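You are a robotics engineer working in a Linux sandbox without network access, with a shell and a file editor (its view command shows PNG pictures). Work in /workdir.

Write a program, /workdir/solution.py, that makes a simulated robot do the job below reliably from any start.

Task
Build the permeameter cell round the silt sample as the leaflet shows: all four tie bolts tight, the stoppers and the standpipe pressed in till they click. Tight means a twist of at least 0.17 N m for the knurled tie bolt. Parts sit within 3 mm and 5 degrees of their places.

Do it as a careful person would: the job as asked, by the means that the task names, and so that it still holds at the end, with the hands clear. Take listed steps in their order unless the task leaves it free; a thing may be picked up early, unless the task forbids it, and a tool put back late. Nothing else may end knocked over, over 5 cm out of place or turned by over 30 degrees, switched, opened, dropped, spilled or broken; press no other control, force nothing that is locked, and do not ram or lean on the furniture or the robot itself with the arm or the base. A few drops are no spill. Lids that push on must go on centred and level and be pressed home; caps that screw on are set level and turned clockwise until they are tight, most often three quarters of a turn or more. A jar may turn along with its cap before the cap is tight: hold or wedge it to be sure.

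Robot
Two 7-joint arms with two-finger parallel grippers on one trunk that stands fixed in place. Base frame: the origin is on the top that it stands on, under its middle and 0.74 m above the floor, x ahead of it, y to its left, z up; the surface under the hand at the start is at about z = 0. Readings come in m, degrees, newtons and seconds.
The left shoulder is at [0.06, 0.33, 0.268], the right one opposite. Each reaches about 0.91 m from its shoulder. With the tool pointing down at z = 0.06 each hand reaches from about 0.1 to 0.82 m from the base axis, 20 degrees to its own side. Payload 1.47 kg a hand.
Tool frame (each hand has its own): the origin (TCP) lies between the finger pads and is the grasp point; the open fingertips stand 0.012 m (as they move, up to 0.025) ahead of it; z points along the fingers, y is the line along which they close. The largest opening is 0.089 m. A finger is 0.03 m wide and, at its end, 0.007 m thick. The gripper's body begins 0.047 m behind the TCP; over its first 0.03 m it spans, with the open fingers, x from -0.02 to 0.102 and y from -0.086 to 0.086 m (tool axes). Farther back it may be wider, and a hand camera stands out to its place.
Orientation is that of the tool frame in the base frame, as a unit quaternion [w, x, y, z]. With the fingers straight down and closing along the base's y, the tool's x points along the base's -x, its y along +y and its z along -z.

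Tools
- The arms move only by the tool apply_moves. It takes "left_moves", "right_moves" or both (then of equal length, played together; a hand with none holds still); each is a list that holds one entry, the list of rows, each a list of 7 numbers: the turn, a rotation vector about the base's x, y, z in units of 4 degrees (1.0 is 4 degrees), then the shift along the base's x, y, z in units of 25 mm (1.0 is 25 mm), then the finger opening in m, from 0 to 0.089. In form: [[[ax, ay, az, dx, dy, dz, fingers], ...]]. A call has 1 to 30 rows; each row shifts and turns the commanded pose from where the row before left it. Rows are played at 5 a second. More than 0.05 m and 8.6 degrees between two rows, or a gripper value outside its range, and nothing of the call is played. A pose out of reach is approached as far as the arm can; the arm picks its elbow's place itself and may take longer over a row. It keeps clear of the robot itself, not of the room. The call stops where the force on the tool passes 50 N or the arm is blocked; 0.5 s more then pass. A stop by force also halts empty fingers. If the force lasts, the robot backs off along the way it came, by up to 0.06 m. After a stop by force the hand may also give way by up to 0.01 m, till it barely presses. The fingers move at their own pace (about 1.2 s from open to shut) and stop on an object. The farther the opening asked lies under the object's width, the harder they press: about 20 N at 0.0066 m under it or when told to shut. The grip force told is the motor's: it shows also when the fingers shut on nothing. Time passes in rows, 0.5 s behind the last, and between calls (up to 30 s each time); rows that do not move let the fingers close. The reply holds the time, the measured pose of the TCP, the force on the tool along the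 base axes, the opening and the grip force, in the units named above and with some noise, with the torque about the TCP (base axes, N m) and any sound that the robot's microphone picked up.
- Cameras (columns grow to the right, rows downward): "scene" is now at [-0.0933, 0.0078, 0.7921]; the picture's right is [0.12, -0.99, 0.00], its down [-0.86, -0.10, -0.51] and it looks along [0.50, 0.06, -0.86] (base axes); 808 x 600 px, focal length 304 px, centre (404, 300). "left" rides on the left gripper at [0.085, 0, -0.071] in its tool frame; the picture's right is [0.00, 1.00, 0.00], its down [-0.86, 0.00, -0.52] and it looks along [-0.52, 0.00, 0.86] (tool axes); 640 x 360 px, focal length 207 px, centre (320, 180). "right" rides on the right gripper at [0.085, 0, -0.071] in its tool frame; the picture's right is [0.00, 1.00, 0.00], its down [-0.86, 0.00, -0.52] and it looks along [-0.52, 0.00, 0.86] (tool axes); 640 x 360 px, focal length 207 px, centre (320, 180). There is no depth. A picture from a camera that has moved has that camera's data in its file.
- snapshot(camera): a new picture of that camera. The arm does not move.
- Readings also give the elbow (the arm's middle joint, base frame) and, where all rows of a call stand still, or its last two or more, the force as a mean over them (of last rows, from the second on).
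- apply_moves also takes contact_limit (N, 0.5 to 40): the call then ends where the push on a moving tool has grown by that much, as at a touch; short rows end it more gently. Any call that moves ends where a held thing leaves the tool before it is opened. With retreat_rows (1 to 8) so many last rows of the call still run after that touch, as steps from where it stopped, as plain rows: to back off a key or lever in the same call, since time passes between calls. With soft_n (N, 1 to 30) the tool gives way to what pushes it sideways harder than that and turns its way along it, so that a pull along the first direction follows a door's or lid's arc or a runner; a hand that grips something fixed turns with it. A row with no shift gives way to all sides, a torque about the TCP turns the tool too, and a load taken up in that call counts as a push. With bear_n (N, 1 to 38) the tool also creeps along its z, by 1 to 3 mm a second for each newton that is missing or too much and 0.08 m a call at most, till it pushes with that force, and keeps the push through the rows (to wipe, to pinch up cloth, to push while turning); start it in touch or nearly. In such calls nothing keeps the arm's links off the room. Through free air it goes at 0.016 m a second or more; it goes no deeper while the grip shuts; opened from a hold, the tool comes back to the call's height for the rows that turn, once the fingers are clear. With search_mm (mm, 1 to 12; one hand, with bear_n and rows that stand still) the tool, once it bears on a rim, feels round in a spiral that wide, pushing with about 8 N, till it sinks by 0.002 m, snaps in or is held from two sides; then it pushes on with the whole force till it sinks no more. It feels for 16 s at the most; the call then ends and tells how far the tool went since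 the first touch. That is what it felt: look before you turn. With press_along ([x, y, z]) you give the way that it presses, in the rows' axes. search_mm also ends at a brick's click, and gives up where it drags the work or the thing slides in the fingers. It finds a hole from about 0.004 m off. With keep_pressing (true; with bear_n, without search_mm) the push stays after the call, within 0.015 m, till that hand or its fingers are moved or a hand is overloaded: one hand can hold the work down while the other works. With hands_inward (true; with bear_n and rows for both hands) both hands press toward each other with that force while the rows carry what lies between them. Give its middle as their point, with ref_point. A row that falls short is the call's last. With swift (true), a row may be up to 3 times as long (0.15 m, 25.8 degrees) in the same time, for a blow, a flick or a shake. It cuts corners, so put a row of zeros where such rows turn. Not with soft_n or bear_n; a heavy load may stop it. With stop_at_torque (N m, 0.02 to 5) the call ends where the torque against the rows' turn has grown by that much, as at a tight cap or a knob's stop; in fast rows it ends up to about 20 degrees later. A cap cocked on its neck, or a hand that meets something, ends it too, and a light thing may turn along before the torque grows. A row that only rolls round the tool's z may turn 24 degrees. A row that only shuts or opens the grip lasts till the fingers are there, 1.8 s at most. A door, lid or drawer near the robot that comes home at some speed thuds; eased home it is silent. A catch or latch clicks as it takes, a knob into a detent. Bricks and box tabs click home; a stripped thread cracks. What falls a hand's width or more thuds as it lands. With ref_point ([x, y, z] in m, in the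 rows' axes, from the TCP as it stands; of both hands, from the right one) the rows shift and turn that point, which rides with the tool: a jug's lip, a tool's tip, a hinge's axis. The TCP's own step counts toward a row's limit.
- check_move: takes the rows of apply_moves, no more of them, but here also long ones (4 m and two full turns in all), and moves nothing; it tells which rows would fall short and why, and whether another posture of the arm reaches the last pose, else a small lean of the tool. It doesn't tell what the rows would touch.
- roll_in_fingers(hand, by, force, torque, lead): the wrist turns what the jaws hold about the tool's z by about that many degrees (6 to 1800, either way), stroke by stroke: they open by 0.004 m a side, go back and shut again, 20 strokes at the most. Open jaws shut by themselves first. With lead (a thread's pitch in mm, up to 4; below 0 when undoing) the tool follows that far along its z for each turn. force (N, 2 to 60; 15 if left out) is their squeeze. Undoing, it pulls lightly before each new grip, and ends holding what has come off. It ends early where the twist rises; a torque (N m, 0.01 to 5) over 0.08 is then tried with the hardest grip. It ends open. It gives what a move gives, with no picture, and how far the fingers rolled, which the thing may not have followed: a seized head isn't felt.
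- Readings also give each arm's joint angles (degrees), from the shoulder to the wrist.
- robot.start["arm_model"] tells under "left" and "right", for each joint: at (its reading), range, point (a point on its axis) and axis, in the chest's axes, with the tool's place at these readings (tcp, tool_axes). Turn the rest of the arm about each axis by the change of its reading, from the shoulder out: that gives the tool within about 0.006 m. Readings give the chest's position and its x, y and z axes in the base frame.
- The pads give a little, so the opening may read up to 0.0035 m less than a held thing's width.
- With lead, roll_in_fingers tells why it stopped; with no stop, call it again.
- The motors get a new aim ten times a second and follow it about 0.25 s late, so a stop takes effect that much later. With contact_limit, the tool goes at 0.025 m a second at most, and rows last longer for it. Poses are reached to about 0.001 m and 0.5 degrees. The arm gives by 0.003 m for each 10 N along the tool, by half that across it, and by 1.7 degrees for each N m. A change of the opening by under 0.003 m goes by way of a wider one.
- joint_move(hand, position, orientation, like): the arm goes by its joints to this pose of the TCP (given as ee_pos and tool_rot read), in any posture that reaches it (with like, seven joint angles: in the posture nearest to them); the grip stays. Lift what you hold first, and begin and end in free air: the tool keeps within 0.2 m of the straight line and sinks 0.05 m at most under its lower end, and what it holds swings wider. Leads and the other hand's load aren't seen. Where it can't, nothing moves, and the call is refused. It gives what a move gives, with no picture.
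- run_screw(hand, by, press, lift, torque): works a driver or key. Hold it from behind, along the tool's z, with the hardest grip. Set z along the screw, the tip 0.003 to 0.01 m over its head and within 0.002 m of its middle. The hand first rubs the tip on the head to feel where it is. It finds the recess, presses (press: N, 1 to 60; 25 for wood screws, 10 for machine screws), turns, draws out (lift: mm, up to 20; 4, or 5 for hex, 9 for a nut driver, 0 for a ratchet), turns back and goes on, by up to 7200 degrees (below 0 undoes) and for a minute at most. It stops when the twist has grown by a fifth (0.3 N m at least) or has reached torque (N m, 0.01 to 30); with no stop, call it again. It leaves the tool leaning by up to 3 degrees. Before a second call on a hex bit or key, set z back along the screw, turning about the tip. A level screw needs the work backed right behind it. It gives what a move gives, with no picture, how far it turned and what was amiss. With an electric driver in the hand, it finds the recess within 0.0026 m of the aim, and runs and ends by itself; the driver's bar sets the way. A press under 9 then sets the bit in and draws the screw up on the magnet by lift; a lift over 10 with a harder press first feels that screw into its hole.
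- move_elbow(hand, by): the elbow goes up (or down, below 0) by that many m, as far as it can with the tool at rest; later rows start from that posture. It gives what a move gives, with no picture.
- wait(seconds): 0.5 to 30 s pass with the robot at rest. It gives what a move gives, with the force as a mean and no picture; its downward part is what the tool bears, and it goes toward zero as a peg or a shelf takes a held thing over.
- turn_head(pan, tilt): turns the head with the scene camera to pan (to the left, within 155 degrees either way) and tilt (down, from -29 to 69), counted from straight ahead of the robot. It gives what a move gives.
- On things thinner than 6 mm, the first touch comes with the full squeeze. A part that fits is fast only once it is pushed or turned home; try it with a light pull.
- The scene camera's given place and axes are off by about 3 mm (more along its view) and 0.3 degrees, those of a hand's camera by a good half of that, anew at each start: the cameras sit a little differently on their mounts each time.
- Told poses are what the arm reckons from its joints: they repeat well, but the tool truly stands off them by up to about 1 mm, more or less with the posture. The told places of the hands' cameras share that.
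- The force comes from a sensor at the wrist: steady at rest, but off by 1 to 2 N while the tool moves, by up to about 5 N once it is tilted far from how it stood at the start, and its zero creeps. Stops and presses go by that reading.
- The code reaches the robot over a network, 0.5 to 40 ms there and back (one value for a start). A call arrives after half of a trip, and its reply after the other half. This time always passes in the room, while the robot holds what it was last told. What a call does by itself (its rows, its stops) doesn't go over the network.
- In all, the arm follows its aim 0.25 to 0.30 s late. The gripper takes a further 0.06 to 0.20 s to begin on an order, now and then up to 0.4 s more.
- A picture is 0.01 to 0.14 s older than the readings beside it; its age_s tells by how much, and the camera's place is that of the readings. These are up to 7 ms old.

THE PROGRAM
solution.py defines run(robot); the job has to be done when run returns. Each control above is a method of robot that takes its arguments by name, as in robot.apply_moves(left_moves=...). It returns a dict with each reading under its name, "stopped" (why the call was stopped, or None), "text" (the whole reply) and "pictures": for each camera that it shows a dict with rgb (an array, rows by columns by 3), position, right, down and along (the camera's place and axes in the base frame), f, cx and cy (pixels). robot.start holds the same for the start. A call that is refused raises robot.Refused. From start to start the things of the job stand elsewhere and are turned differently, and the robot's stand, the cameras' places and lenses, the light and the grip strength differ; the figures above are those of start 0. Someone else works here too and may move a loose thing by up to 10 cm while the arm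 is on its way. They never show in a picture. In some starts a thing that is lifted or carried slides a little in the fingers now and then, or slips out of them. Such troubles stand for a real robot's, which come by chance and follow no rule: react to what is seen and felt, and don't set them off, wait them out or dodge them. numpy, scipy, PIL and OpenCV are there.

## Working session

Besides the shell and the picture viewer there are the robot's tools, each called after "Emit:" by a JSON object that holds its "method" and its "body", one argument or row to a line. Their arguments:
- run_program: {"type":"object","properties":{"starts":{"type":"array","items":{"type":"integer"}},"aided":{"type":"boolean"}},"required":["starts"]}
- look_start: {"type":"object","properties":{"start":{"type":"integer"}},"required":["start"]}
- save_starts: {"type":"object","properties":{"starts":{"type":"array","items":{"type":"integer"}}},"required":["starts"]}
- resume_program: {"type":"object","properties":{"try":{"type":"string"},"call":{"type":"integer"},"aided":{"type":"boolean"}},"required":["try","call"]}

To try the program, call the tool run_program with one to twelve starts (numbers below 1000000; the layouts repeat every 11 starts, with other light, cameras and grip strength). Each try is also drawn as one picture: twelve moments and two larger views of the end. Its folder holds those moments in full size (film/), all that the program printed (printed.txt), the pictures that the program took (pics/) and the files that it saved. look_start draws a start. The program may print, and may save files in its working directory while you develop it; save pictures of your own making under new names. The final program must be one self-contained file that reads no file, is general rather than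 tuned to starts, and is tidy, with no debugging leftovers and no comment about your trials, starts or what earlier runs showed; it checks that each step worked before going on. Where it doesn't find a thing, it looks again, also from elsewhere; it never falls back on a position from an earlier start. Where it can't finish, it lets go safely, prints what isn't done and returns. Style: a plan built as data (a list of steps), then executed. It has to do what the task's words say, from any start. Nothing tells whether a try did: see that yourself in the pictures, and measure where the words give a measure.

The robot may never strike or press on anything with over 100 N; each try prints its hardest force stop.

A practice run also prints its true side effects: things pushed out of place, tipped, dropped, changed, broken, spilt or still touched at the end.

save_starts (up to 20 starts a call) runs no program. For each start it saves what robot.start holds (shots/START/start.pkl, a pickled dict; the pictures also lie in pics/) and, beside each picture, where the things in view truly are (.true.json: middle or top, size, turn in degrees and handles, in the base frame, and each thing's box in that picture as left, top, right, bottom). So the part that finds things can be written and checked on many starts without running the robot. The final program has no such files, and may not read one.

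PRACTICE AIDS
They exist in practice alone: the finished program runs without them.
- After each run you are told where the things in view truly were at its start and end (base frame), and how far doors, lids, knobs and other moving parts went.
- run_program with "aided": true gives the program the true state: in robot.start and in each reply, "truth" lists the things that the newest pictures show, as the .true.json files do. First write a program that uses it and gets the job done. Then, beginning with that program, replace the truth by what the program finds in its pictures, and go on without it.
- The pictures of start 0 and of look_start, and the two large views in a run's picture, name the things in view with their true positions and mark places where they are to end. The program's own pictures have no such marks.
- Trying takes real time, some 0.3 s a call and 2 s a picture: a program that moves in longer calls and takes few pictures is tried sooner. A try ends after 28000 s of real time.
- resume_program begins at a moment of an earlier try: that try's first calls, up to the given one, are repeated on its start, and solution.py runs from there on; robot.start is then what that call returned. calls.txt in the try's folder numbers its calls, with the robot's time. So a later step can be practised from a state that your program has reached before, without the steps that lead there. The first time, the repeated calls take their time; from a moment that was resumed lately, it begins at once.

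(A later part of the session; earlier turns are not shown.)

```bash
cd /workdir/dev; cat p1_vision.py
```

```text
"""Builds the permeameter cell as its leaflet shows.

Lengths are in mm and angles in degrees; a pose is a 4 x 4 matrix in the robot's base frame.
A part's frame has its origin under the part's middle, z up.  A hand's frame is its tool
frame turned over, so that z points up the fingers and an upright part lies square in it.
"""
from collections import Counter
from dataclasses import dataclass
from functools import lru_cache
from itertools import chain, combinations, product
from typing import Callable

import cv2
import numpy as np
from scipy.ndimage import gaussian_filter1d
from scipy.optimize import least_squares
from scipy.spatial.transform import Rotation


class Trouble(Exception):
    """Something did not go as it should."""


# ---------------------------------------------------------------- poses

def pose_at(x=0.0, y=0.0, z=0.0, yaw=0.0, lean_x=0.0, lean_y=0.0):
    pose = np.eye(4)
    turn = Rotation.from_rotvec([lean_x, lean_y, 0], degrees=True) * Rotation.from_euler("z", yaw, degrees=True)
    pose[:3, :3], pose[:3, 3] = turn.as_matrix(), (x, y, z)
    return pose


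def numbers_of(pose, near_yaw=0.0):
    """The six arguments of pose_at for a pose, with the yaw nearest to near_yaw."""
    axis = np.cross([0, 0, 1], pose[:3, 2])
    lean = axis / max(np.linalg.norm(axis), 1e-12) * tilt_of(pose)
    flat = Rotation.from_rotvec(-lean, degrees=True).as_matrix() @ pose[:3, :3]
    yaw = np.degrees(np.arctan2(flat[1, 0], flat[0, 0]))
    return np.array([*pose[:3, 3], near_yaw + wrap(yaw - near_yaw), *lean[:2]])


def tilt_of(pose):
    return np.degrees(np.arccos(np.clip(pose[2, 2], -1, 1)))


def yaw_of(pose):
    return numbers_of(pose)[3]


def wrap(angle, period=360.0):
    return (angle + period / 2) % period - period / 2


def apply(pose, points):
    return np.asarray(points, float) @ pose[:3, :3].T + pose[:3, 3]


def apart(a, b):
    """Level distance between two poses."""
    return float(np.linalg.norm(a[:2, 3] - b[:2, 3]))


def facing(pose, other):
    """The pose of a plate, or the same turned end for end, whichever is more like the other."""
    return pose @ pose_at(yaw=180) if pose[:3, 0] @ other[:3, 0] < 0 else pose


inverse = np.linalg.inv


# ---------------------------------------------------------------- shapes

# What grows across an outline toward the part's inside, as weights of red, green and blue.
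WARM, LIGHT, DARK = (1, 0, -1), (0.6, 0.6, 0.6), (-0.6, -0.6, -0.6)
TEAL, RED, ANY = (-0.7, 1.4, -0.7), (1, -1, 0), (0, 0, 0)


def against(cue):
    return tuple(-c for c in cue)


def arc(centre, radius, cue, middle=0.0, half=180.0):
    """Outline samples, a row each: point, direction (the inside is on its left) and cue."""
    count = int(np.clip(np.radians(2 * half) * radius / 2.5, 6, 48))
    a = np.radians(middle + half * ((np.arange(count) + 0.5) / count * 2 - 1))
    out = np.stack([np.cos(a), np.sin(a), 0 * a], 1)
    return np.hstack([centre + radius * out, np.cross([0, 0, 1], out), np.tile(cue, (count, 1))])


def line(a, b, cue, spacing=4.0):
    a, b = np.array(a, float), np.array(b, float)
    length = np.linalg.norm(b - a)
    count = max(2, int(length / spacing))
    points = a + ((np.arange(count) + 0.5) / count)[:, None] * (b - a)
    return np.hstack([points, np.tile([*(b - a) / length, *cue], (count, 1))])


def bearing(eye, x=0.0, y=0.0):
    return np.degrees(np.arctan2(eye[1] - y, eye[0] - x))


def flanks(eye, radius, low, high, cue, x=0.0, y=0.0):
    """The two straight sides of an upright cylinder as the eye sees them."""
    reach = np.hypot(eye[0] - x, eye[1] - y)
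    if reach < 1.5 * radius:
        return []
    half, sides = np.degrees(np.arccos(radius / reach)), []
    for sign, heights in ((1, (low, high)), (-1, (high, low))):
        a = np.radians(bearing(eye, x, y) + sign * half)
        sides.append(line(*[(x + radius * np.cos(a), y + radius * np.sin(a), z) for z in heights], cue))
    return sides


def drum(eye, radius, low, high, cue, x=0.0, y=0.0):
    """The whole outline of an upright cylinder."""
    near, reach = bearing(eye, x, y), np.hypot(eye[0] - x, eye[1] - y)
    half = np.degrees(np.arccos(min(1.0, radius / max(reach, 1e-6))))
    edges = [arc((x, y, high), radius, cue, near + 180, 175 - half)]
    if half > 15:
        edges.append(arc((x, y, low), radius, cue, near, half - 5))
    return edges + flanks(eye, radius, low, high, cue, x, y)


def bore(eye, radius, low, high, cue, x=0.0, y=0.0):
    """The opening that shows through a hole, if any does."""
    near = bearing(eye, x, y)
    overlap = np.hypot(eye[0] - x, eye[1] - y) * (high - low) / (eye[2] - low) / (2 * radius)
    if overlap > 0.9:
        return []
    half = np.degrees(np.arccos(overlap)) - 8
    return [arc((x, y, high), radius, against(cue), near, half),
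            arc((x, y, low), radius, against(cue), near + 180, half)]


def slab(eye, half_x, half_y, low, high, cue):
    """The outline of a plate: the lower edge of a side that faces the eye, else the upper one."""
    corners = np.array([(half_x, -half_y), (half_x, half_y), (-half_x, half_y), (-half_x, -half_y)])
    edges = []
    for a, b in zip(corners, np.roll(corners, -1, 0)):
        z = low if np.dot(eye[:2] - (a + b) / 2, a + b) > 0 else high
        edges.append(line((*a, z), (*b, z), cue))
    return edges


def spots(z, *radii):
    """Points on a level face, for a test of its colour."""
    a = np.radians(np.arange(0, 360, 30))
    return np.vstack([np.stack([r * np.cos(a), r * np.sin(a), z + 0 * a], 1) for r in radii])


@dataclass(frozen=True, eq=False)
class Solid:
    """An upright cylinder (half_y is None) or a box, in the frame of a pose."""
    pose: np.ndarray
    low: float
    high: float
    half_x: float
    half_y: float = None

    def gap(self, points):
        """How far points lie outside; below zero inside."""
        p = apply(inverse(self.pose), points)
        if self.half_y is None:
            sides = [np.hypot(p[..., 0], p[..., 1]) - self.half_x]
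        else:
            sides = [abs(p[..., 0]) - self.half_x, abs(p[..., 1]) - self.half_y]
        out = np.stack(sides + [np.maximum(self.low - p[..., 2], p[..., 2] - self.high)])
        return np.linalg.norm(np.maximum(out, 0), axis=0) + np.minimum(out.max(0), 0)

    def moved(self, pose):
        return Solid(pose @ self.pose, self.low, self.high, self.half_x, self.half_y)


def solid(low, high, half_x, half_y=None, x=0.0, y=0.0):
    return Solid(pose_at(x, y), low, high, half_x, half_y)


# ---------------------------------------------------------------- the kit

CORNERS = [(46, 34), (-46, -34), (-46, 34), (46, -34)]      # crosswise, as bolts are tightened
PORT_PITCH = 24
TRAY_FLOOR = 4


@dataclass(frozen=True, eq=False)
class Part:
    name: str
    outline: Callable       # eye in the part's frame -> outline samples
    solids: tuple
    colour: str = None      # the class of colour that its face shows ...
    face: np.ndarray = None  # ... at these points
    stored_at: float = TRAY_FLOOR  # height of its origin in the tray
    width: float = 0.0      # between the fingers
    tips: float = 0.0       # height of the fingertips over its origin in a grip
    squeeze: float = 7.0    # how far under the width the fingers are told to shut
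    room: float = 12.0      # how far over the width they open round it
    aside: float = 0.0      # how far off its axis the part is taken

    @property
    def height(self):
        return max(s.high for s in self.solids)

    @property
    def radius(self):
        return max(np.hypot(s.half_x, s.half_y or 0) for s in self.solids)

    def samples(self, eye):
        return np.vstack(self.outline(eye))

    def body(self, pose):
        return [s.moved(pose) for s in self.solids]


def base_outline(eye):
    return [edge for x, y in CORNERS for edge in drum(eye, 8.7, 20.5, 32.7, WARM, x, y)]


def ring_outline(eye):
    return [arc((0, 0, 55.7), 27, ANY)] + bore(eye, 22.8, 52, 55.7, against(WARM))


def head_outline(eye):
    holes = [edge for x, y in CORNERS for edge in bore(eye, 5.6, 4.3, 14.4, TEAL, x, y)]
    return slab(eye, 57.4, 45.5, 4.3, 14.4, TEAL) + holes + [arc((k * PORT_PITCH, 0, 35.7), 7.1, WARM) for k in (-1, 0, 1)]


BASE = Part("base", base_outline, (solid(0, 20, 75, 58), solid(0, 18, 98, 8),
                                   *[solid(20, 33, 9, x=x, y=y) for x, y in CORNERS]), stored_at=0)
STONE = Part("porous stone", lambda eye: drum(eye, 22, 0.4, 12.3, WARM), (solid(0, 13, 22),),
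             "stone", spots(13, 8, 17), width=44, tips=5.5, squeeze=5)
GASKET = Part("rubber gasket", lambda eye: drum(eye, 29.1, 0.4, 4.6, DARK) + bore(eye, 22.8, 0.4, 4.6, DARK),
              (solid(0, 5, 29),), "black", spots(5, 26), stored_at=12, width=11.7, tips=2.3, squeeze=5,
              room=7, aside=23.1)
RING = Part("sample ring", ring_outline, (solid(0, 56, 27),), "silt", spots(52, 6, 14), width=53.9, tips=26)
SPRING = Part("cell spring", lambda eye: drum(eye, 16.7, 0.5, 33.3, LIGHT), (solid(0, 34, 17),),
              width=34.1, tips=8, squeeze=4)
COLLAR = Part("cell collar", lambda eye: drum(eye, 29.1, 0, 43.6, LIGHT) + bore(eye, 23, 0, 43.6, LIGHT),
              (solid(0, 44, 29),), width=58, tips=16)
HEAD = Part("head plate", head_outline, (solid(4, 14.5, 58, 46), solid(14, 27, 31, 11), solid(27, 36, 31, 7)),
            width=22, tips=17.5)
BUSH = Part("bolt bush", lambda eye: drum(eye, 9.5, 6, 13, LIGHT) + [arc((0, 0, 12.3), 3.2, DARK)],
            (solid(0, 13, 9.5),), "white", spots(13, 7), stored_at=6, width=18.7, tips=7, squeeze=5)
BOLT = Part("tie bolt", lambda eye: drum(eye, 12.3, 135.5, 147.8, DARK),
            (solid(135, 148, 12.5), solid(127, 135, 7), solid(0, 127, 2.5)),
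            "black", spots(148, 4, 9), width=24.9, tips=133)
STOPPER = Part("stopper", lambda eye: drum(eye, 6.6, 9.3, 25, RED), (solid(0, 25, 6.5),),
               "red", spots(25, 3.5), stored_at=8, width=14.1, tips=11, room=8)
PIPE = Part("standpipe", lambda eye: drum(eye, 7.1, 9.2, 23.6, WARM) + flanks(eye, 6, 30, 100, ANY),
            (solid(0, 148, 7),), "warm", spots(17, 3), stored_at=8, width=12, tips=100)


# ---------------------------------------------------------------- pictures

class View:
    """A picture, white-balanced, with its camera; mount corrects the camera's told place."""

    def __init__(self, picture, mount=np.zeros(6), blocks=()):
        self.picture, self.blocks = picture, list(blocks)
        self.focal, self.centre = picture["f"], np.array([picture["cx"], picture["cy"]])
        self.set_mount(mount)
        rgb = np.asarray(picture["rgb"], np.float32)
        some = rgb[::4, ::4].reshape(-1, 3)
        grey = some[(np.ptp(some, axis=1) < 0.22 * some.max(1)) & (some.max(1) < 250) & (some.min(1) > 90)]
        cast = np.median(grey / grey.mean(1, keepdims=True), axis=0) if len(grey) > 50 else np.ones(3)
        self.image = rgb / cast.astype(np.float32)
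        self.white = float(np.percentile(some.mean(1), 92))

    def set_mount(self, mount):
        told = np.array([self.picture[k] for k in ("right", "down", "along")], float)
        self.eye = 1000 * np.asarray(self.picture["position"], float) + mount[:3] @ told
        self.axes = Rotation.from_rotvec(mount[3:], degrees=True).as_matrix().T @ told

    def project(self, points):
        p = (points - self.eye) @ self.axes.T
        return p[..., :2] / np.maximum(p[..., 2:], 1.0) * self.focal + self.centre

    def on_level(self, pixels, z):
        """The points at height z that the pixels show; nan where they look upward."""
        flat = (np.asarray(pixels, float) - self.centre) / self.focal
        rays = np.concatenate([flat, np.ones_like(flat[..., :1])], -1) @ self.axes
        return self.eye + rays * (z - self.eye[2]) / np.where(rays[..., 2:] < -0.05, rays[..., 2:], np.nan)

    def read(self, pixels, image=None):
        image = self.image if image is None else image
        flat = pixels.reshape(-1, 2).astype(np.float32) - 0.5
        padded = np.pad(flat, ((0, -len(flat) % 1024), (0, 0))).reshape(-1, 1024, 2)
        values = cv2.remap(image, padded, None, cv2.INTER_LINEAR, borderMode=cv2.BORDER_REPLICATE)
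        return values.reshape(-1, *image.shape[2:])[:len(flat)].reshape(*pixels.shape[:-1], *image.shape[2:])

    def in_frame(self, pixels):
        return ((pixels > 3) & (pixels < np.array(self.image.shape[1::-1]) - 3)).all(-1)

    def sees(self, points, blocks=()):
        """Which points are in the picture and behind neither the fingers nor the given solids."""
        seen = self.in_frame(self.project(points))
        rays = self.eye - points
        rays /= np.linalg.norm(rays, axis=1, keepdims=True)
        way = points[:, None] + np.arange(2.0, np.linalg.norm(self.eye - points, axis=1).max() - 30, 3.0)[:, None] * rays[:, None]
        for block in [*self.blocks, *blocks]:
            seen &= block.gap(way).min(1, initial=np.inf) > 0.3
        return seen

    @lru_cache(64)
    def mask(self, colour):
        """The pixels of a class of colour."""
        r, g, b = np.moveaxis(cv2.GaussianBlur(self.image, (0, 0), 1.5 if colour == "stone" else 0.6), 2, 0) + 2
        light, warmth = (r + g + b) / 3 / self.white, (r - b) / (r + b)
        tests = {
            "brass": lambda: (warmth > 0.2) & (g > 0.6 * r) & (g - b > 0.8 * (r - g)),
            "warm": lambda: (warmth > 0.04) & (g > 0.6 * r),
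            "stone": lambda: (warmth > 0.025) & (warmth < 0.22) & (light > 0.4),
            "silt": lambda: (warmth > 0.14) & (g > 0.55 * r) & (g - b < 1.4 * (r - g)) & (light < 0.75),
            "black": lambda: (light < 0.42) & (abs(warmth) < 0.17) & (abs(r - g) < 0.2 * g),
            "white": lambda: (light > 0.6) & (abs(warmth) < 0.12),
            "red": lambda: (r > 1.6 * g) & (r > 1.5 * b),
            "teal": lambda: (g > 1.45 * r) & (g > 0.85 * b),
            "blue": lambda: (warmth < -0.17) & (b > 1.2 * g),
        }
        return tests[colour]().astype(np.float32)

    @lru_cache(64)
    def trays(self):
        """The pixels within the outlines of the blue trays."""
        filled = np.zeros(self.image.shape[:2], np.float32)
        for contour in cv2.findContours(self.mask("blue").astype(np.uint8), cv2.RETR_EXTERNAL, cv2.CHAIN_APPROX_SIMPLE)[0]:
            if cv2.contourArea(contour) > 1500:
                cv2.fillConvexPoly(filled, cv2.convexHull(contour), 1.0)
        return filled

    def shows_colour(self, part, pose, blocks=()):
        """The share of the part's face that has its colour."""
        if part.colour is None:
            return 1.0
        points = apply(pose, part.face)
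        points = points[self.sees(points, blocks)]
        return float(self.read(self.project(points), self.mask(part.colour)).mean()) if len(points) else 0.5

    def normals(self, points, directions):
        """The pixels of outline points, and the outline's outward normals there."""
        pixels = self.project(points)
        along = self.project(points + 0.1 * directions) - pixels
        along /= np.maximum(np.linalg.norm(along, axis=-1, keepdims=True), 1e-9)
        return pixels, np.stack([-along[..., 1], along[..., 0]], -1)

    def edges(self, pixels, normals, cues, window):
        """For each outline point: how far out along its normal an edge lies, and how strong it is."""
        steps = np.arange(-window - 2, window + 2.01, 0.25)
        sideways = normals[:, None, None, ::-1] * [1, -1] * np.array([-1.0, 0, 1])[:, None]
        strips = self.read(pixels[:, None, None] + steps[:, None, None] * normals[:, None, None] + sideways)
        slope = -4 * gaussian_filter1d(strips.mean(2), 2.0, axis=1, order=1)[:, 8:-8]
        slope, steps = contrast(slope, cues[:, None]), steps[8:-8]
        best = np.clip(np.argmax(slope * np.exp(-0.5 * (steps / window) ** 2), 1), 1, len(steps) - 2)
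        before, peak, after = (slope[np.arange(len(best)), best + k] for k in (-1, 0, 1))
        nudge = np.clip(0.5 * (before - after) / np.minimum(before - 2 * peak + after, -1e-6), -1, 1)
        return steps[best] + 0.25 * nudge, peak

    def agreement(self, points, directions, cues, blur=0.8):
        """How well outline points (..., n, 3) lie on edges of their kind, from -1 to 1 for each."""
        pixels, normals = self.normals(points, directions)
        soft = cv2.GaussianBlur(self.image, (0, 0), blur)
        step = contrast(self.read(pixels - blur * normals, soft) - self.read(pixels + blur * normals, soft), cues)
        return step / (abs(step) + 8) * self.in_frame(pixels)


def contrast(change, cues):
    return np.where(cues.any(-1), (change * cues).sum(-1), np.linalg.norm(change, axis=-1))


# ---------------------------------------------------------------- finding and fitting

ON_LEVEL = (20, 20, 0.15, 0, 0, 0)      # spreads, as the arguments of pose_at: a round part that stands
TURNING = (20, 20, 0.15, 20, 0, 0)      # a plate that lies flat
IN_HAND = (2, 0.5, 2, 0, 0, 2)          # a part between the fingers


@dataclass
class Fit:
    pose: np.ndarray
    match: float            # the share of the visible outline that lies on an edge
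    seen: float             # the share of the outline that is visible


def match_outline(view, part, pose, window, blocks=()):
    """The part's visible outline points, with the edge pixel, normal and weight found for each."""
    samples = part.samples(apply(inverse(pose), view.eye))
    seen = view.sees(apply(pose, samples[:, :3]), blocks)
    samples = samples[seen]
    if len(samples) < 6:
        return None
    pixels, normals = view.normals(apply(pose, samples[:, :3]), samples[:, 3:6] @ pose[:3, :3].T)
    offset, strength = view.edges(pixels, normals, samples[:, 6:], window)
    weight = np.clip((strength - 1.5) / 4, 0, 1)
    return samples[:, :3], pixels + offset[:, None] * normals, normals, weight, seen.mean()


def misses(view, pose, matches):
    points, pixels, normals = matches[:3]
    return ((view.project(apply(pose, points)) - pixels) * normals).sum(1)


def fit(view, part, guess, spread, blocks=(), windows=(3.0, 2.0, 1.5), pivot=0.0, start=np.zeros(6)):
    """Moves a guessed pose till the part's outline lies on the picture's edges.

    spread is how far each of the six numbers may be off, in the guess's frame and about a
    point that lies pivot up the part's axis.
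    """
    spread = np.array(spread, float)
    free, change = np.flatnonzero(spread), np.array(start, float)

    def posed(numbers):
        return guess @ pose_at(z=pivot) @ pose_at(*numbers) @ pose_at(z=-pivot)

    for window in windows:
        matches = match_outline(view, part, posed(change), window, blocks)
        if matches is None:
            return Fit(guess, 0.0, 0.0)
        miss = misses(view, posed(change), matches)
        slopes = np.stack([misses(view, posed(change + 0.1 * np.eye(6)[k]), matches) - miss for k in free], 1) / 0.1
        step, prior = np.zeros(len(free)), (0.8 / spread[free]) ** 2
        for scale in np.geomspace(window, 0.4, 6):
            weight = matches[3] / (1 + ((miss + slopes @ step) / scale) ** 2)
            step = -np.linalg.solve(slopes.T @ (weight[:, None] * slopes) + np.diag(prior),
                                    slopes.T @ (weight * miss) + prior * change[free])
        change[free] += step
    return Fit(posed(change), float(np.mean(matches[3] * (abs(miss + slopes @ step) < 0.9))), matches[4])


def find_round(view, part, places, most=6):
    """Which of some places a round part may stand at, as fits, best first."""
    places = places[view.in_frame(view.project(places + [0, 0, part.height / 2]))]
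    share = np.ones(len(places))
    if part.colour and len(places):
        mask = view.mask(part.colour)
        places = places[view.read(view.project(places[:, None] + part.face[::4]), mask).mean(1) > 0.45]
        if len(places):
            share = view.read(view.project(places[:, None] + part.face), mask).mean(1)
    if not len(places):
        return []
    score, to_eye = np.zeros(len(places)), view.eye - places
    distance = np.hypot(to_eye[:, 0], to_eye[:, 1])
    band = (distance // 25).astype(int)
    for k in np.unique(band):
        these = band == k
        samples = part.samples((25 * k + 12.5, 0, to_eye[0, 2]))[::2]
        ahead = to_eye[these] * [1, 1, 0] / np.maximum(distance[these, None], 1e-6)
        axes = np.stack([ahead, np.cross([0, 0, 1], ahead), np.tile([0, 0, 1.0], (len(ahead), 1))], 1)
        score[these] = view.agreement(places[these, None] + samples[:, :3] @ axes, samples[:, 3:6] @ axes,
                                      samples[:, 6:]).mean(1) * share[these]
    fits = []
    while len(fits) < most and score.max() > 0.12:
        place = places[np.argmax(score)]
        score[np.linalg.norm(places - place, axis=1) < 1.2 * part.radius] = 0
        fits.append(fit(view, part, pose_at(*place), ON_LEVEL, windows=(2.0, 1.5)))
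    return sorted(fits, key=lambda f: -f.match)


def blobs(view, colour, z, least_area):
    """The outlines, on the level z, of the patches of a colour that are at least so large."""
    contours, _ = cv2.findContours(view.mask(colour).astype(np.uint8), cv2.RETR_EXTERNAL, cv2.CHAIN_APPROX_NONE)
    outlines = [view.on_level(c[:, 0] + 0.5, z)[:, :2].astype(np.float32) for c in contours]
    return [o for o in outlines if np.isfinite(o).all() and cv2.contourArea(o) >= least_area]


def find_base(view, blocks=()):
    """The base, told by its four brass sockets; None if it does not show."""
    centres = [o.mean(0) for o in blobs(view, "brass", 27, 60) if cv2.contourArea(o) < 900]
    guesses = []
    for a, b in combinations(centres, 2):
        if abs(np.linalg.norm(b - a) - 2 * np.hypot(*CORNERS[0])) < 8:
            for x, y in CORNERS[1:3]:
                guess = pose_at(*(a + b) / 2, 0, bearing(b - a) - bearing((x, y)))
                sockets = apply(guess, [(*c, 0) for c in CORNERS])[:, None, :2]
                if (np.linalg.norm(sockets - np.array(centres), axis=2).min(1) < 8).sum() >= 3:
                    guesses.append(guess)
    best = max((fit(view, BASE, g, TURNING, blocks, (4.0, 2.5, 1.5)) for g in guesses), key=lambda f: f.match, default=None)
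    return best if best and best.match > 0.5 else None


def find_head(view, z):
    """The head plate, told by its colour, as fits, best first."""
    fits = []
    for outline in blobs(view, "teal", z + 16, 5000):
        centre, sides, turn = cv2.minAreaRect(outline)
        if max(sides) < 170:
            guess = pose_at(*centre, z, turn + (90 if sides[0] < sides[1] else 0))
            fits.append(fit(view, HEAD, guess, TURNING, windows=(8.0, 5.0, 3.0, 2.0, 1.5)))
    return sorted(fits, key=lambda f: -f.match)


def calibrate(views):
    """The camera's mount and the base's pose that agree best with views of the base from several sides."""
    fits = [find_base(view) for view in views]
    if not all(fits):
        raise Trouble("the base does not show in every view")
    first = fits[0].pose
    poses = [fit(v, BASE, facing(f.pose, first), (20, 20, 5, 20, 0, 0)).pose for v, f in zip(views, fits)]
    matches = [match_outline(v, BASE, pose, 1.5) for v, pose in zip(views, poses)]
    spread = np.array([2, 2, 4, 0.2, 0.2, 0.2])

    def residuals(x):
        for view in views:
            view.set_mount(x[:6])
        pose = pose_at(x[6], x[7], 0, x[8])
        return np.concatenate([misses(v, pose, m) * m[3] for v, m in zip(views, matches)] + [2.0 * x[:6] / spread])

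    best = least_squares(residuals, np.r_[np.zeros(6), first[:2, 3], yaw_of(first)], loss="soft_l1", f_scale=0.5).x
    base = pose_at(best[6], best[7], 0, best[8])
    if np.median(abs(residuals(best))) > 0.5 or any(apart(fit(v, BASE, base, TURNING).pose, base) > 1 for v in views):
        raise Trouble("the views of the base do not agree")
    return best[:6], base


def evidence(views, part, pose, blocks):
    """How well the views bear out a part at a pose, from 0 to 1, and its pose by their mean."""
    scores, weights, places = [], [], []
    for view in views:
        found = fit(view, part, pose, (2, 2, 0.15, 2 * (part is HEAD), 0, 0), blocks, (2.0, 1.5))
        if found.seen > 0.3:
            scores.append(found.match * (apart(found.pose, pose) < 5) * view.shows_colour(part, found.pose, blocks))
            weights.append(found.seen / np.linalg.norm(view.eye - pose[:3, 3]) ** 2)
            places.append(found.pose[:2, 3])
    if not np.any(scores):
        return 0.0, pose
    mean = np.average(places, axis=0, weights=np.multiply(weights, scores))
    return np.average(scores, weights=weights) * min(1.0, 0.5 + 0.25 * len(scores)), pose_at(*mean, pose[2, 3], yaw_of(pose))


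def search(views, part, heights, around, reach, known, in_tray=False):
    """Where, within reach of a point and clear of the known solids, the views show a part.

    Returns pairs of score and pose, best first.
    """
    span = np.arange(-reach, reach, 1.5)
    places = np.stack(np.meshgrid(around[0] + span, around[1] + span, [TRAY_FLOOR]), -1).reshape(-1, 3)
    if in_tray:
        for view in views:
            pixels = view.project(places)
            places = places[(view.read(pixels, view.trays()) > 0.5) | ~view.in_frame(pixels)]
    for other in known:
        places = places[other.gap(places) > part.radius / 2]
    guesses = []
    for view, z in product(views, heights):
        for found in find_head(view, z) if part is HEAD else find_round(view, part, places * [1, 1, 0] + [0, 0, z]):
            pose = pose_at(*found.pose[:2, 3], z, yaw_of(found.pose))
            if found.match > 0.3 and all(np.linalg.norm(pose - g) > 1.5 for g in guesses):
                guesses.append(pose)
    found = []
    for score, pose in sorted((evidence(views, part, g, known) for g in guesses), key=lambda e: -e[0]):
        if all(apart(pose, other) > 1.5 * part.radius for _, other in found):
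            found.append((score, pose))
    return found
```

```bash
cd /workdir/dev; cat p2_arm.py; cat devtail.py; cat xrun.py; cat ed.py
```

```text
# ---------------------------------------------------------------- the arms

WIDE_OPEN = 89.0
CAMERA_AT, CAMERA_ALONG = np.array([-85.0, 0, 71]), np.array([0.518, 0, -0.855])     # in the hand's frame


def tips_ahead(opening):
    """How far the fingertips stand ahead of the TCP."""
    return np.sqrt(55 ** 2 - (opening / 2 - 9) ** 2) - 30


def hand_shell(opening):
    """Points on the undersides and flanks of the fingers, the gripper and its camera."""
    tip, pad = -tips_ahead(opening), opening / 2
    knuckle = 52 + 0.39 * opening
    levels = [(tip, 15, pad, pad + 7), (tip + 10, 15, pad, pad + 13), (tip + 38, 15, pad, pad + 20),
              (tip + 54, 18, pad, pad + 35), (55, 20, 0, knuckle), (47, 24, 0, 52), (100, 32, 0, 52)]
    points = [(x, sign * y, z) for z, half, inner, outer in levels for sign in (1, -1)
              for x in np.linspace(-half, half, 7) for y in np.linspace(inner, outer, 2 + int((outer - inner) / 8))]
    return np.array(points + [(x, y, 60) for x in range(-110, -20, 10) for y in (-18, -6, 6, 18)])


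def fingers(opening):
    """The fingers as solids that hide things from the hand's camera."""
    tip = -tips_ahead(opening)
    return [solid(tip + low, 60, 16, thick / 2 + 0.6, y=sign * (opening + thick) / 2)
            for sign in (1, -1) for low, thick in ((-1, 7), (9, 14), (40, 36))] + [solid(45, 80, 26, 55)]


def shifted(numbers, x=0.0, y=0.0, z=0.0):
    return numbers + [x, y, z, 0, 0, 0]


class Arm:
    """One arm: its commanded pose as six numbers, its latest readings and its camera."""

    def __init__(self, robot, side):
        self.robot, self.side, self.reply = robot, side, robot.start
        self.mount, self.opening, self.clicked = np.zeros(6), WIDE_OPEN, False
        yaw = yaw_of(self.pose)
        self.mid_wrist = yaw - self.wrist_angle
        self.home_yaw = self.mid_wrist + wrap(180 - self.mid_wrist)     # camera on the far side
        self.aim = numbers_of(self.pose, yaw)

    def reading(self, name):
        return np.array(self.reply[f"{self.side}_{name}"], float)

    @property
    def pose(self):
        pose = pose_at(*1000 * self.reading("ee_pos"))
        pose[:3, :3] = Rotation.from_quat(np.roll(self.reading("tool_rot"), -1)).as_matrix() * [-1, 1, -1]
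        return pose

    @property
    def width(self):
        return 1000 * float(self.reading("gripper_width"))

    @property
    def wrist_angle(self):
        """The last joint's angle, counted like the hand's yaw."""
        return self.reading("joint angles")[-1] * self.robot.start["arm_model"][self.side]["axis"][-1][2]

    def rows_to(self, goal, pace=40.0):
        change = goal - self.aim
        lean = np.hypot(*change[4:])
        only_rolls = np.hypot(*change[:2]) + lean < 1e-6 and abs(change[2]) < 2
        turns = abs(change[3]) / 23.5 if only_rolls else (abs(change[3]) + lean) / 8
        count = int(np.ceil(max(1, np.linalg.norm(change[:3]) / pace, turns)))
        way = [pose_at(*(self.aim + change * k / count)) for k in range(count + 1)]
        self.aim = np.array(goal, float)
        return [[*Rotation.from_matrix(b[:3, :3] @ a[:3, :3].T).as_rotvec(degrees=True) / 4,
                 *(b[:3, 3] - a[:3, 3]) / 25, self.opening / 1000] for a, b in zip(way, way[1:])]

    def rows_at_rest(self, count=1, opening=None):
        self.opening = self.opening if opening is None else float(np.clip(opening, 0, WIDE_OPEN))
        return count * [[0, 0, 0, 0, 0, 0, self.opening / 1000]]

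    def play(self, rows, **options):
        """Plays rows; returns why they were stopped, if they were."""
        rows = np.array(rows, float).tolist()
        for first in range(0, len(rows), 30):
            self.reply = self.robot.apply_moves(**{f"{self.side}_moves": [rows[first:first + 30]]}, **options)
            self.clicked |= any(sound in str(self.reply.get("heard")) for sound in ("snap", "click"))
            if self.reply["stopped"]:
                break
        return self.reply["stopped"]

    def take_stock(self, trust=1.0):
        """Brings the commanded pose up to date with the measured one; returns how far they differed."""
        off = numbers_of(self.pose, self.mid_wrist + self.wrist_angle) - self.aim
        self.aim += off * np.where(abs(off) > 1.2, 1.0, np.array([1, 1, 1, 1, 0.3, 0.3]) * trust)
        self.mid_wrist = self.aim[3] - self.wrist_angle
        return np.linalg.norm(off[:3])

    def move(self, *goals, pace=40.0, still=0, opening=None):
        """Goes through free air by way of the goals; a new opening is taken on after the first."""
        rows = self.rows_to(goals[0], pace)
        for goal in goals[1:]:
            rows += self.rows_at_rest(1, opening) + self.rows_to(goal, pace)
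        stopped = self.play(rows + self.rows_at_rest(still))
        if self.take_stock(1.0 if stopped else 0.4) > 12 or stopped:
            raise Trouble(f"the {self.side} hand did not arrive ({stopped or 'out of reach'})")

    def align(self, goal, point):
        """Goes to the goal, and corrects till a point of the hand's frame stands where the goal puts it."""
        wanted = apply(pose_at(*goal), point)
        self.move(goal)
        for _ in range(2):
            miss = (wanted - apply(self.pose, point))[:2]
            if np.linalg.norm(miss) > 0.45:
                self.move(shifted(self.aim, *miss))

    def feel(self, down, limit):
        """Goes down so far, or till something pushes back; returns whether something did."""
        stopped = self.play(self.rows_to(shifted(self.aim, z=-down), 5.0), contact_limit=limit)
        if stopped:
            self.take_stock()
        return bool(stopped)

    def bear(self, force, **options):
        """Pushes along the fingers with a force."""
        self.play(self.rows_at_rest(4), bear_n=force, **options)
        self.take_stock()

    def set_opening(self, opening):
        self.play(self.rows_at_rest(1, opening))

    def view(self):
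        picture = self.robot.snapshot(camera=self.side)["pictures"][self.side]
        return View(picture, self.mount, [f.moved(self.pose) for f in fingers(self.width)])


# ================= development only =================
import pickle as _pickle, time as _time, re as _re
np.set_printoptions(precision=2, suppress=True, linewidth=200)
class Spy:
    def __init__(s, robot, first=0):
        s._r = robot; s.start = robot.start; s.Refused = robot.Refused; s.log = []; s.n = first; s.f = open('trace.txt', 'w'); s.states = {}
    def note(s, *a):
        print(*a, file=s.f); s.f.flush()
    def __getattr__(s, name):
        if name.startswith('_'): raise AttributeError(name)
        fn = getattr(s._r, name)
        def call(**kw):
            r = fn(**kw); s.n += 1
            s.log.append((s.n, name, kw, r))
            h = kw.get('hand') or ('left' if 'left_moves' in kw else 'right')
            if name == 'snapshot': s.note(s.n, 'snap', kw['camera'], 'pic', sum(1 for l in s.log if l[1] == 'snapshot'))
            else:
                q = r[h + '_tool_rot']; P = pose_at(*1000 * np.array(r[h + '_ee_pos'])); P[:3, :3] = Rotation.from_quat(np.roll(q, -1)).as_matrix() * [-1, 1, -1]
                extra = [l[:70] for l in r['text'].split('\n') if not _re.match(r'(left_|right_|time_s|chest|head pan|left joints|right joints)', l) and l.strip()]
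                s.note(s.n, 't%.0f' % r['time_s'], h[0], name[:5], len(kw[h + '_moves'][0]) if h + '_moves' in kw else '', {k: v for k, v in kw.items() if not k.endswith('moves') and k != 'hand'} or '',
                       np.round(numbers_of(P, 180), 1).tolist(), 'F', r[h + '_force'], 'Tz', r[h + '_wrist_torque'][2], 'w %.1f' % (1000 * r[h + '_gripper_width']), 'g', r[h + '_gripper_force'], '| '.join(extra)[:400])
            return r
        return call
    def dump(s):
        _pickle.dump({'start': s.start, 'log': s.log, 'states': s.states}, open('log.pkl', 'wb'))

_SPY=[None]
def note(*a):
    if _SPY[0]: _SPY[0].note('   #', *a)

_run=run
def run(robot):
    import copy
    spy=_SPY[0]=Spy(robot)
    try: _run(spy)
    finally: spy.dump()
def edit(path, *pairs):
    s=open(path).read()
    for a,b in zip(pairs[::2],pairs[1::2]):
        if isinstance(a,tuple):
            assert s.count(a[0])==1,(s.count(a[0]),a[0]); i=s.index(a[0]); j=s.index(a[1],i); s=s[:i]+b+s[j:]
        else:
            assert s.count(a)==1,(s.count(a),a); s=s.replace(a,b)
    open(path,'w').write(s)
```

```bash
cd /workdir; ls; ls runs* tries* 2>/dev/null | head -40; ls start0 start0/pics; cat dev/t_slip.py; nproc
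```

```text
dev
pics
runs
shots
solution.py
start0
runs:
002_start0
003_start0
004_start4
005_start4
006_start4
007_start4
008_start4
009_start4
010_start4
011_start4
012_start4
013_start4
014_start4
015_start4
016_start4
017_start11
017_start12
017_start13
017_start14
017_start15
017_start16
017_start17
017_start18
017_start19
017_start20
017_start21
018_start22
018_start23
018_start27
018_start28
start0:
pics

start0/pics:
000_left.json
000_left.png
000_right.json
000_right.png
000_scene.json
000_scene.png
from t_bundle import *
import sys
for run in sys.argv[1:]:
    D=pickle.load(open(f'../runs/{run}/log.pkl','rb')); print('==',run); cur=None; out=[]; last=D['start']
    for n,name,kw,r in D['log']:
        if name!='snapshot': last=r
        for side in ('left','right'):
            if name=='apply_moves' and side+'_moves' not in kw: continue
            if name=='snapshot' and kw['camera']!=side: continue
            if name=='roll_in_fingers': continue
            if last[side+'_gripper_force']<4:
                if cur: print(cur,' '.join(out)); cur=None; out=[]
                continue
            P=pose_at(*1000*np.array(last[side+'_ee_pos'])); P[:3,:3]=Rotation.from_quat(np.roll(last[side+'_tool_rot'],-1)).as_matrix()*[-1,1,-1]
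            T=r.get('truth') or []
            best=None
            for t in T:
                q=apply(inverse(P),1000*np.array(t['centre'])); top=q[2]+500*t['size'][2]
                if np.hypot(*q[:2])<(30 if 'gasket' in t['name'] else 9) and top>-30 and (best is None or top>best[0]): best=(top,t,q)
            if best and (cur is None or cur.endswith(best[1]['name'])):
                cur=cur or '%d g%.0f %s'%(n,last[side+'_gripper_force'],best[1]['name']); q=best[2]
                key=(q,best[1]['tilt'])
                if not out or abs(q-prev[0]).max()>1.3 or abs(key[1]-prev[1])>1: out.append('%d:(%.1f,%.1f,%.1f)t%s'%(n,*q,key[1])); prev=key
2
```

```bash
cd /workdir/runs; grep -n "STEP\|stroke\|tightened\|lowered" 018_start28/trace.txt | cut -c1-170 | sed -n '/put in bolt 1/,$p' | head -120
```

```text
518:   # STEP put in bolt 1
537:   # lowered False -1.8 [-0.8 -0.1  0.1]
539:   # STEP start bolt 1
541:   # stroke None [-0.07  0.07  0.37 -0.08 -0.05  0.02] 30.0
543:   # stroke None [ 0.28 -0.13  0.24  0.   -0.03  0.01] 29.1
545:   # stroke None [ 0.18 -0.08 -0.05 -0.   -0.01  0.02] 28.3
547:   # stroke None [-0.17  0.12 -0.23 -0.03 -0.03 -0.03] 27.5
549:   # stroke None [ 0.03 -0.03 -1.52  0.04 -0.02 -0.01] 26.6
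550:   # STEP put in bolt 2
569:   # lowered True 0.0 [ 0.6 -1.7  0. ]
571:   # STEP start bolt 2
573:   # stroke stopped in row 3 (left hand): the torque grew by the amount asked; the commanded pose is now the measured one [ -0.1    0.4    1.64 153.27  -0.04  -0.01] 
575:   # STEP put in bolt 3
595:   # lowered True 0.2 [ 3.8 -1.9 -2.6]
597:   # STEP start bolt 3
599:   # stroke stopped in row 6 (left hand): the torque grew by the amount asked; the commanded pose is now the measured one [ -1.7    1.2    1.94 265.55  -0.04  -0.01] 
601:   # STEP put in bolt 4
621:   # lowered True -0.0 [-0.5  0.4  0.9]
623:   # STEP start bolt 4
625:   # stroke stopped in row 13 (left hand): the torque grew by the amount asked; the commanded pose is now the measured one [ -2.3   -0.25   0.32 201.02  -0.01   0.05]
627:   # STEP run down bolt 1
631:   # stroke None [ 0.1  -0.02  0.09 -0.04  0.    0.  ] 26.2
633:   # stroke None [ 0.1   0.03 -0.39 -0.09 -0.   -0.02] 25.4
634:   # STEP run down bolt 2
638:   # stroke None [ 0.1   0.14 -0.32 -0.01 -0.    0.02] 29.4
640:   # stroke None [ 0.15 -0.01 -0.25  0.   -0.02 -0.04] 28.6
641:   # STEP run down bolt 3
645:   # stroke None [-0.03  0.24 -0.28 -0.17 -0.02 -0.  ] 31.0
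647:   # stroke None [-0.03 -0.26 -0.36  0.05 -0.01 -0.04] 30.1
648:   # STEP run down bolt 4
652:   # stroke None [-0.11 -0.16 -0.29 -0.01  0.    0.02] 29.7
654:   # stroke None [ 0.14 -0.01 -0.43 -0.01  0.    0.02] 28.9
655:   # STEP tighten bolt 1
658:448 t864 l roll_  {'by': 720, 'lead': 1.0, 'torque': 0.24} [489.2, -11.1, 181.2, 112.3, 0.4, -0.2] F [-0.6, 0.0, 0.6] Tz 0.02 w 37.6 g 0.0 fingers rolled: 494.0| stro
659:   # tightened 494.0 the twist at the wrist rose to the torque asked for 24.0
660:   # STEP tighten bolt 2
663:451 t881 l roll_  {'by': 720, 'lead': 1.0, 'torque': 0.24} [482.2, 104.8, 186.1, 85.4, 0.4, -0.3] F [-0.6, 0.0, 0.8] Tz 0.02 w 37.6 g 0.1 fingers rolled: 28.0| stroke
664:   # tightened 28.0 the twist at the wrist rose to the torque asked for 28.5
665:   # STEP tighten bolt 3
668:454 t934 l roll_  {'by': 720, 'lead': 1.0, 'torque': 0.24} [538.9, 66.5, 186.0, 85.2, 0.5, -0.8] F [-0.5, 0.0, 0.7] Tz 0.01 w 37.6 g 0.1 fingers rolled: 720.0| stroke
669:   # tightened 720.0 None 28.1
671:   # STEP tighten bolt 3
674:458 t978 l roll_  {'by': 720, 'lead': 1.0, 'torque': 0.24} [539.7, 66.6, 185.8, 164.3, -0.3, -0.8] F [-0.8, -0.1, 0.9] Tz 0.01 w 37.6 g 0.1 fingers rolled: 317.0| str
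675:   # tightened 317.0 the twist at the wrist rose to the torque asked for 27.3
676:   # STEP tighten bolt 4
679:461 t1034 l roll_  {'by': 720, 'lead': 1.0, 'torque': 0.24} [432.4, 26.3, 183.6, 164.2, -0.1, -1.3] F [-0.8, 0.1, 0.4] Tz 0.02 w 37.6 g 0.0 fingers rolled: 720.0| str
680:   # tightened 720.0 None 26.9
682:   # STEP tighten bolt 4
685:465 t1097 l roll_  {'by': 720, 'lead': 1.0, 'torque': 0.24} [432.3, 26.7, 181.8, 214.2, 0.5, -0.9] F [-1.0, -0.1, 0.5] Tz 0.01 w 37.2 g 0.0 fingers rolled: 425.0| str
686:   # tightened 425.0 the twist at the wrist rose to the torque asked for 25.7
687:   # STEP go over bolt 1
690:468 t1114 l roll_  {'by': 360, 'lead': 1.0, 'torque': 0.24} [490.8, -10.5, 182.2, 183.4, 0.5, -0.8] F [-1.0, -0.1, 0.5] Tz 0.02 w 37.6 g 0.0 fingers rolled: 19.0| str
691:   # tightened 19.0 the twist at the wrist rose to the torque asked for 24.0
692:   # STEP go over bolt 2
695:471 t1138 l roll_  {'by': 360, 'lead': 1.0, 'torque': 0.24} [482.6, 104.4, 184.8, 3.6, -0.1, -0.5] F [-1.1, -0.1, 0.4] Tz 0.01 w 37.6 g 0.0 fingers rolled: 360.0| str
696:   # tightened 360.0 None 27.5
698:   # STEP go over bolt 2
701:475 t1168 l roll_  {'by': 360, 'lead': 1.0, 'torque': 0.24} [482.4, 103.5, 183.9, 159.2, 0.2, 0.1] F [-1.0, -0.3, 0.5] Tz 0.01 w 37.2 g 0.0 fingers rolled: 53.0| stro
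702:   # tightened 53.0 the twist at the wrist rose to the torque asked for 27.4
703:   # STEP go over bolt 3
706:478 t1184 l roll_  {'by': 360, 'lead': 1.0, 'torque': 0.24} [539.2, 66.5, 185.0, 146.4, 0.3, 0.2] F [-0.9, -0.5, 0.3] Tz 0.01 w 37.6 g 0.0 fingers rolled: 1.0| stroke
707:   # tightened 1.0 the twist at the wrist rose to the torque asked for 27.3
708:   # STEP go over bolt 4
711:481 t1201 l roll_  {'by': 360, 'lead': 1.0, 'torque': 0.24} [432.9, 25.5, 183.7, 129.1, 0.4, 0.2] F [-0.8, -0.4, 0.1] Tz 0.01 w 37.6 g 0.1 fingers rolled: 1.0| stroke
712:   # tightened 1.0 the twist at the wrist rose to the torque asked for 25.7
713:   # STEP press in the first stopper
721:   # STEP press in the first stopper
754:   # lowered True 4.2 [ 0.9 -3.1 -1.3]
759:   # STEP press in the second stopper
776:   # lowered True 2.6 [-1.5 -0.9  0.7]
783:   # STEP press in the standpipe
800:   # lowered True 2.1 [ 3.  -4.6 -2.3]
```

```bash
cd /workdir/runs; ls 018_start27 018_start27/film | head -40; python3 - <<'E'
import pickle
D=pickle.load(open('018_start27/log.pkl','rb'))
for n,name,kw,r in D['log']:
    if name=='roll_in_fingers':
        print(n,kw,[l for l in r['text'].split('\n') if not l.startswith(('left_','right_','chest','head pan'))], r['left_wrist_torque'])
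E
```

```text
018_start27:
calls.txt
film
film.png
log.pkl
pics
printed.txt
solution.py
trace.txt

018_start27/film:
00_0s.png
01_42s.png
02_82s.png
03_119s.png
04_161s.png
05_224s.png
06_281s.png
07_392s.png
08_494s.png
09_685s.png
10_866s.png
11_1010s.png
354 {'hand': 'left', 'by': 720, 'lead': 1.0, 'torque': 0.24} ['time_s: 741.7', 'fingers rolled: 155.0', 'strokes: 3', 'stopped: the twist at the wrist rose to the torque asked for'] [-0.04, -0.04, 0.0]
357 {'hand': 'left', 'by': 720, 'lead': 1.0, 'torque': 0.24} ['time_s: 815.4', 'fingers rolled: 672.0', 'strokes: 8', 'stopped: the twist at the wrist rose to the torque asked for'] [-0.02, -0.02, 0.0]
360 {'hand': 'left', 'by': 720, 'lead': 1.0, 'torque': 0.24} ['time_s: 833.9', 'fingers rolled: 79.0', 'strokes: 3', 'stopped: the twist at the wrist rose to the torque asked for'] [0.03, -0.02, 0.0]
363 {'hand': 'left', 'by': 720, 'lead': 1.0, 'torque': 0.24} ['time_s: 865.6', 'fingers rolled: 65.0', 'strokes: 3', 'stopped: the twist at the wrist rose to the torque asked for'] [0.05, -0.12, 0.01]
366 {'hand': 'left', 'by': 360, 'lead': 1.0, 'torque': 0.24} ['time_s: 881.9', 'fingers rolled: 0.0', 'strokes: 2', 'stopped: the twist at the wrist rose to the torque asked for'] [-0.01, -0.07, -0.01]
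369 {'hand': 'left', 'by': 360, 'lead': 1.0, 'torque': 0.24} ['time_s: 901.3', 'fingers rolled: 47.0', 'strokes: 2', 'stopped: the twist at the wrist rose to the torque asked for'] [0.01, -0.06, -0.01]
372 {'hand': 'left', 'by': 360, 'lead': 1.0, 'torque': 0.24} ['time_s: 916.9', 'fingers rolled: 1.0', 'strokes: 2', 'stopped: the twist at the wrist rose to the torque asked for'] [0.01, -0.05, 0.0]
375 {'hand': 'left', 'by': 360, 'lead': 1.0, 'torque': 0.24} ['time_s: 933.3', 'fingers rolled: 10.0', 'strokes: 2', 'stopped: the twist at the wrist rose to the torque asked for'] [0.01, -0.05, 0.0]
```

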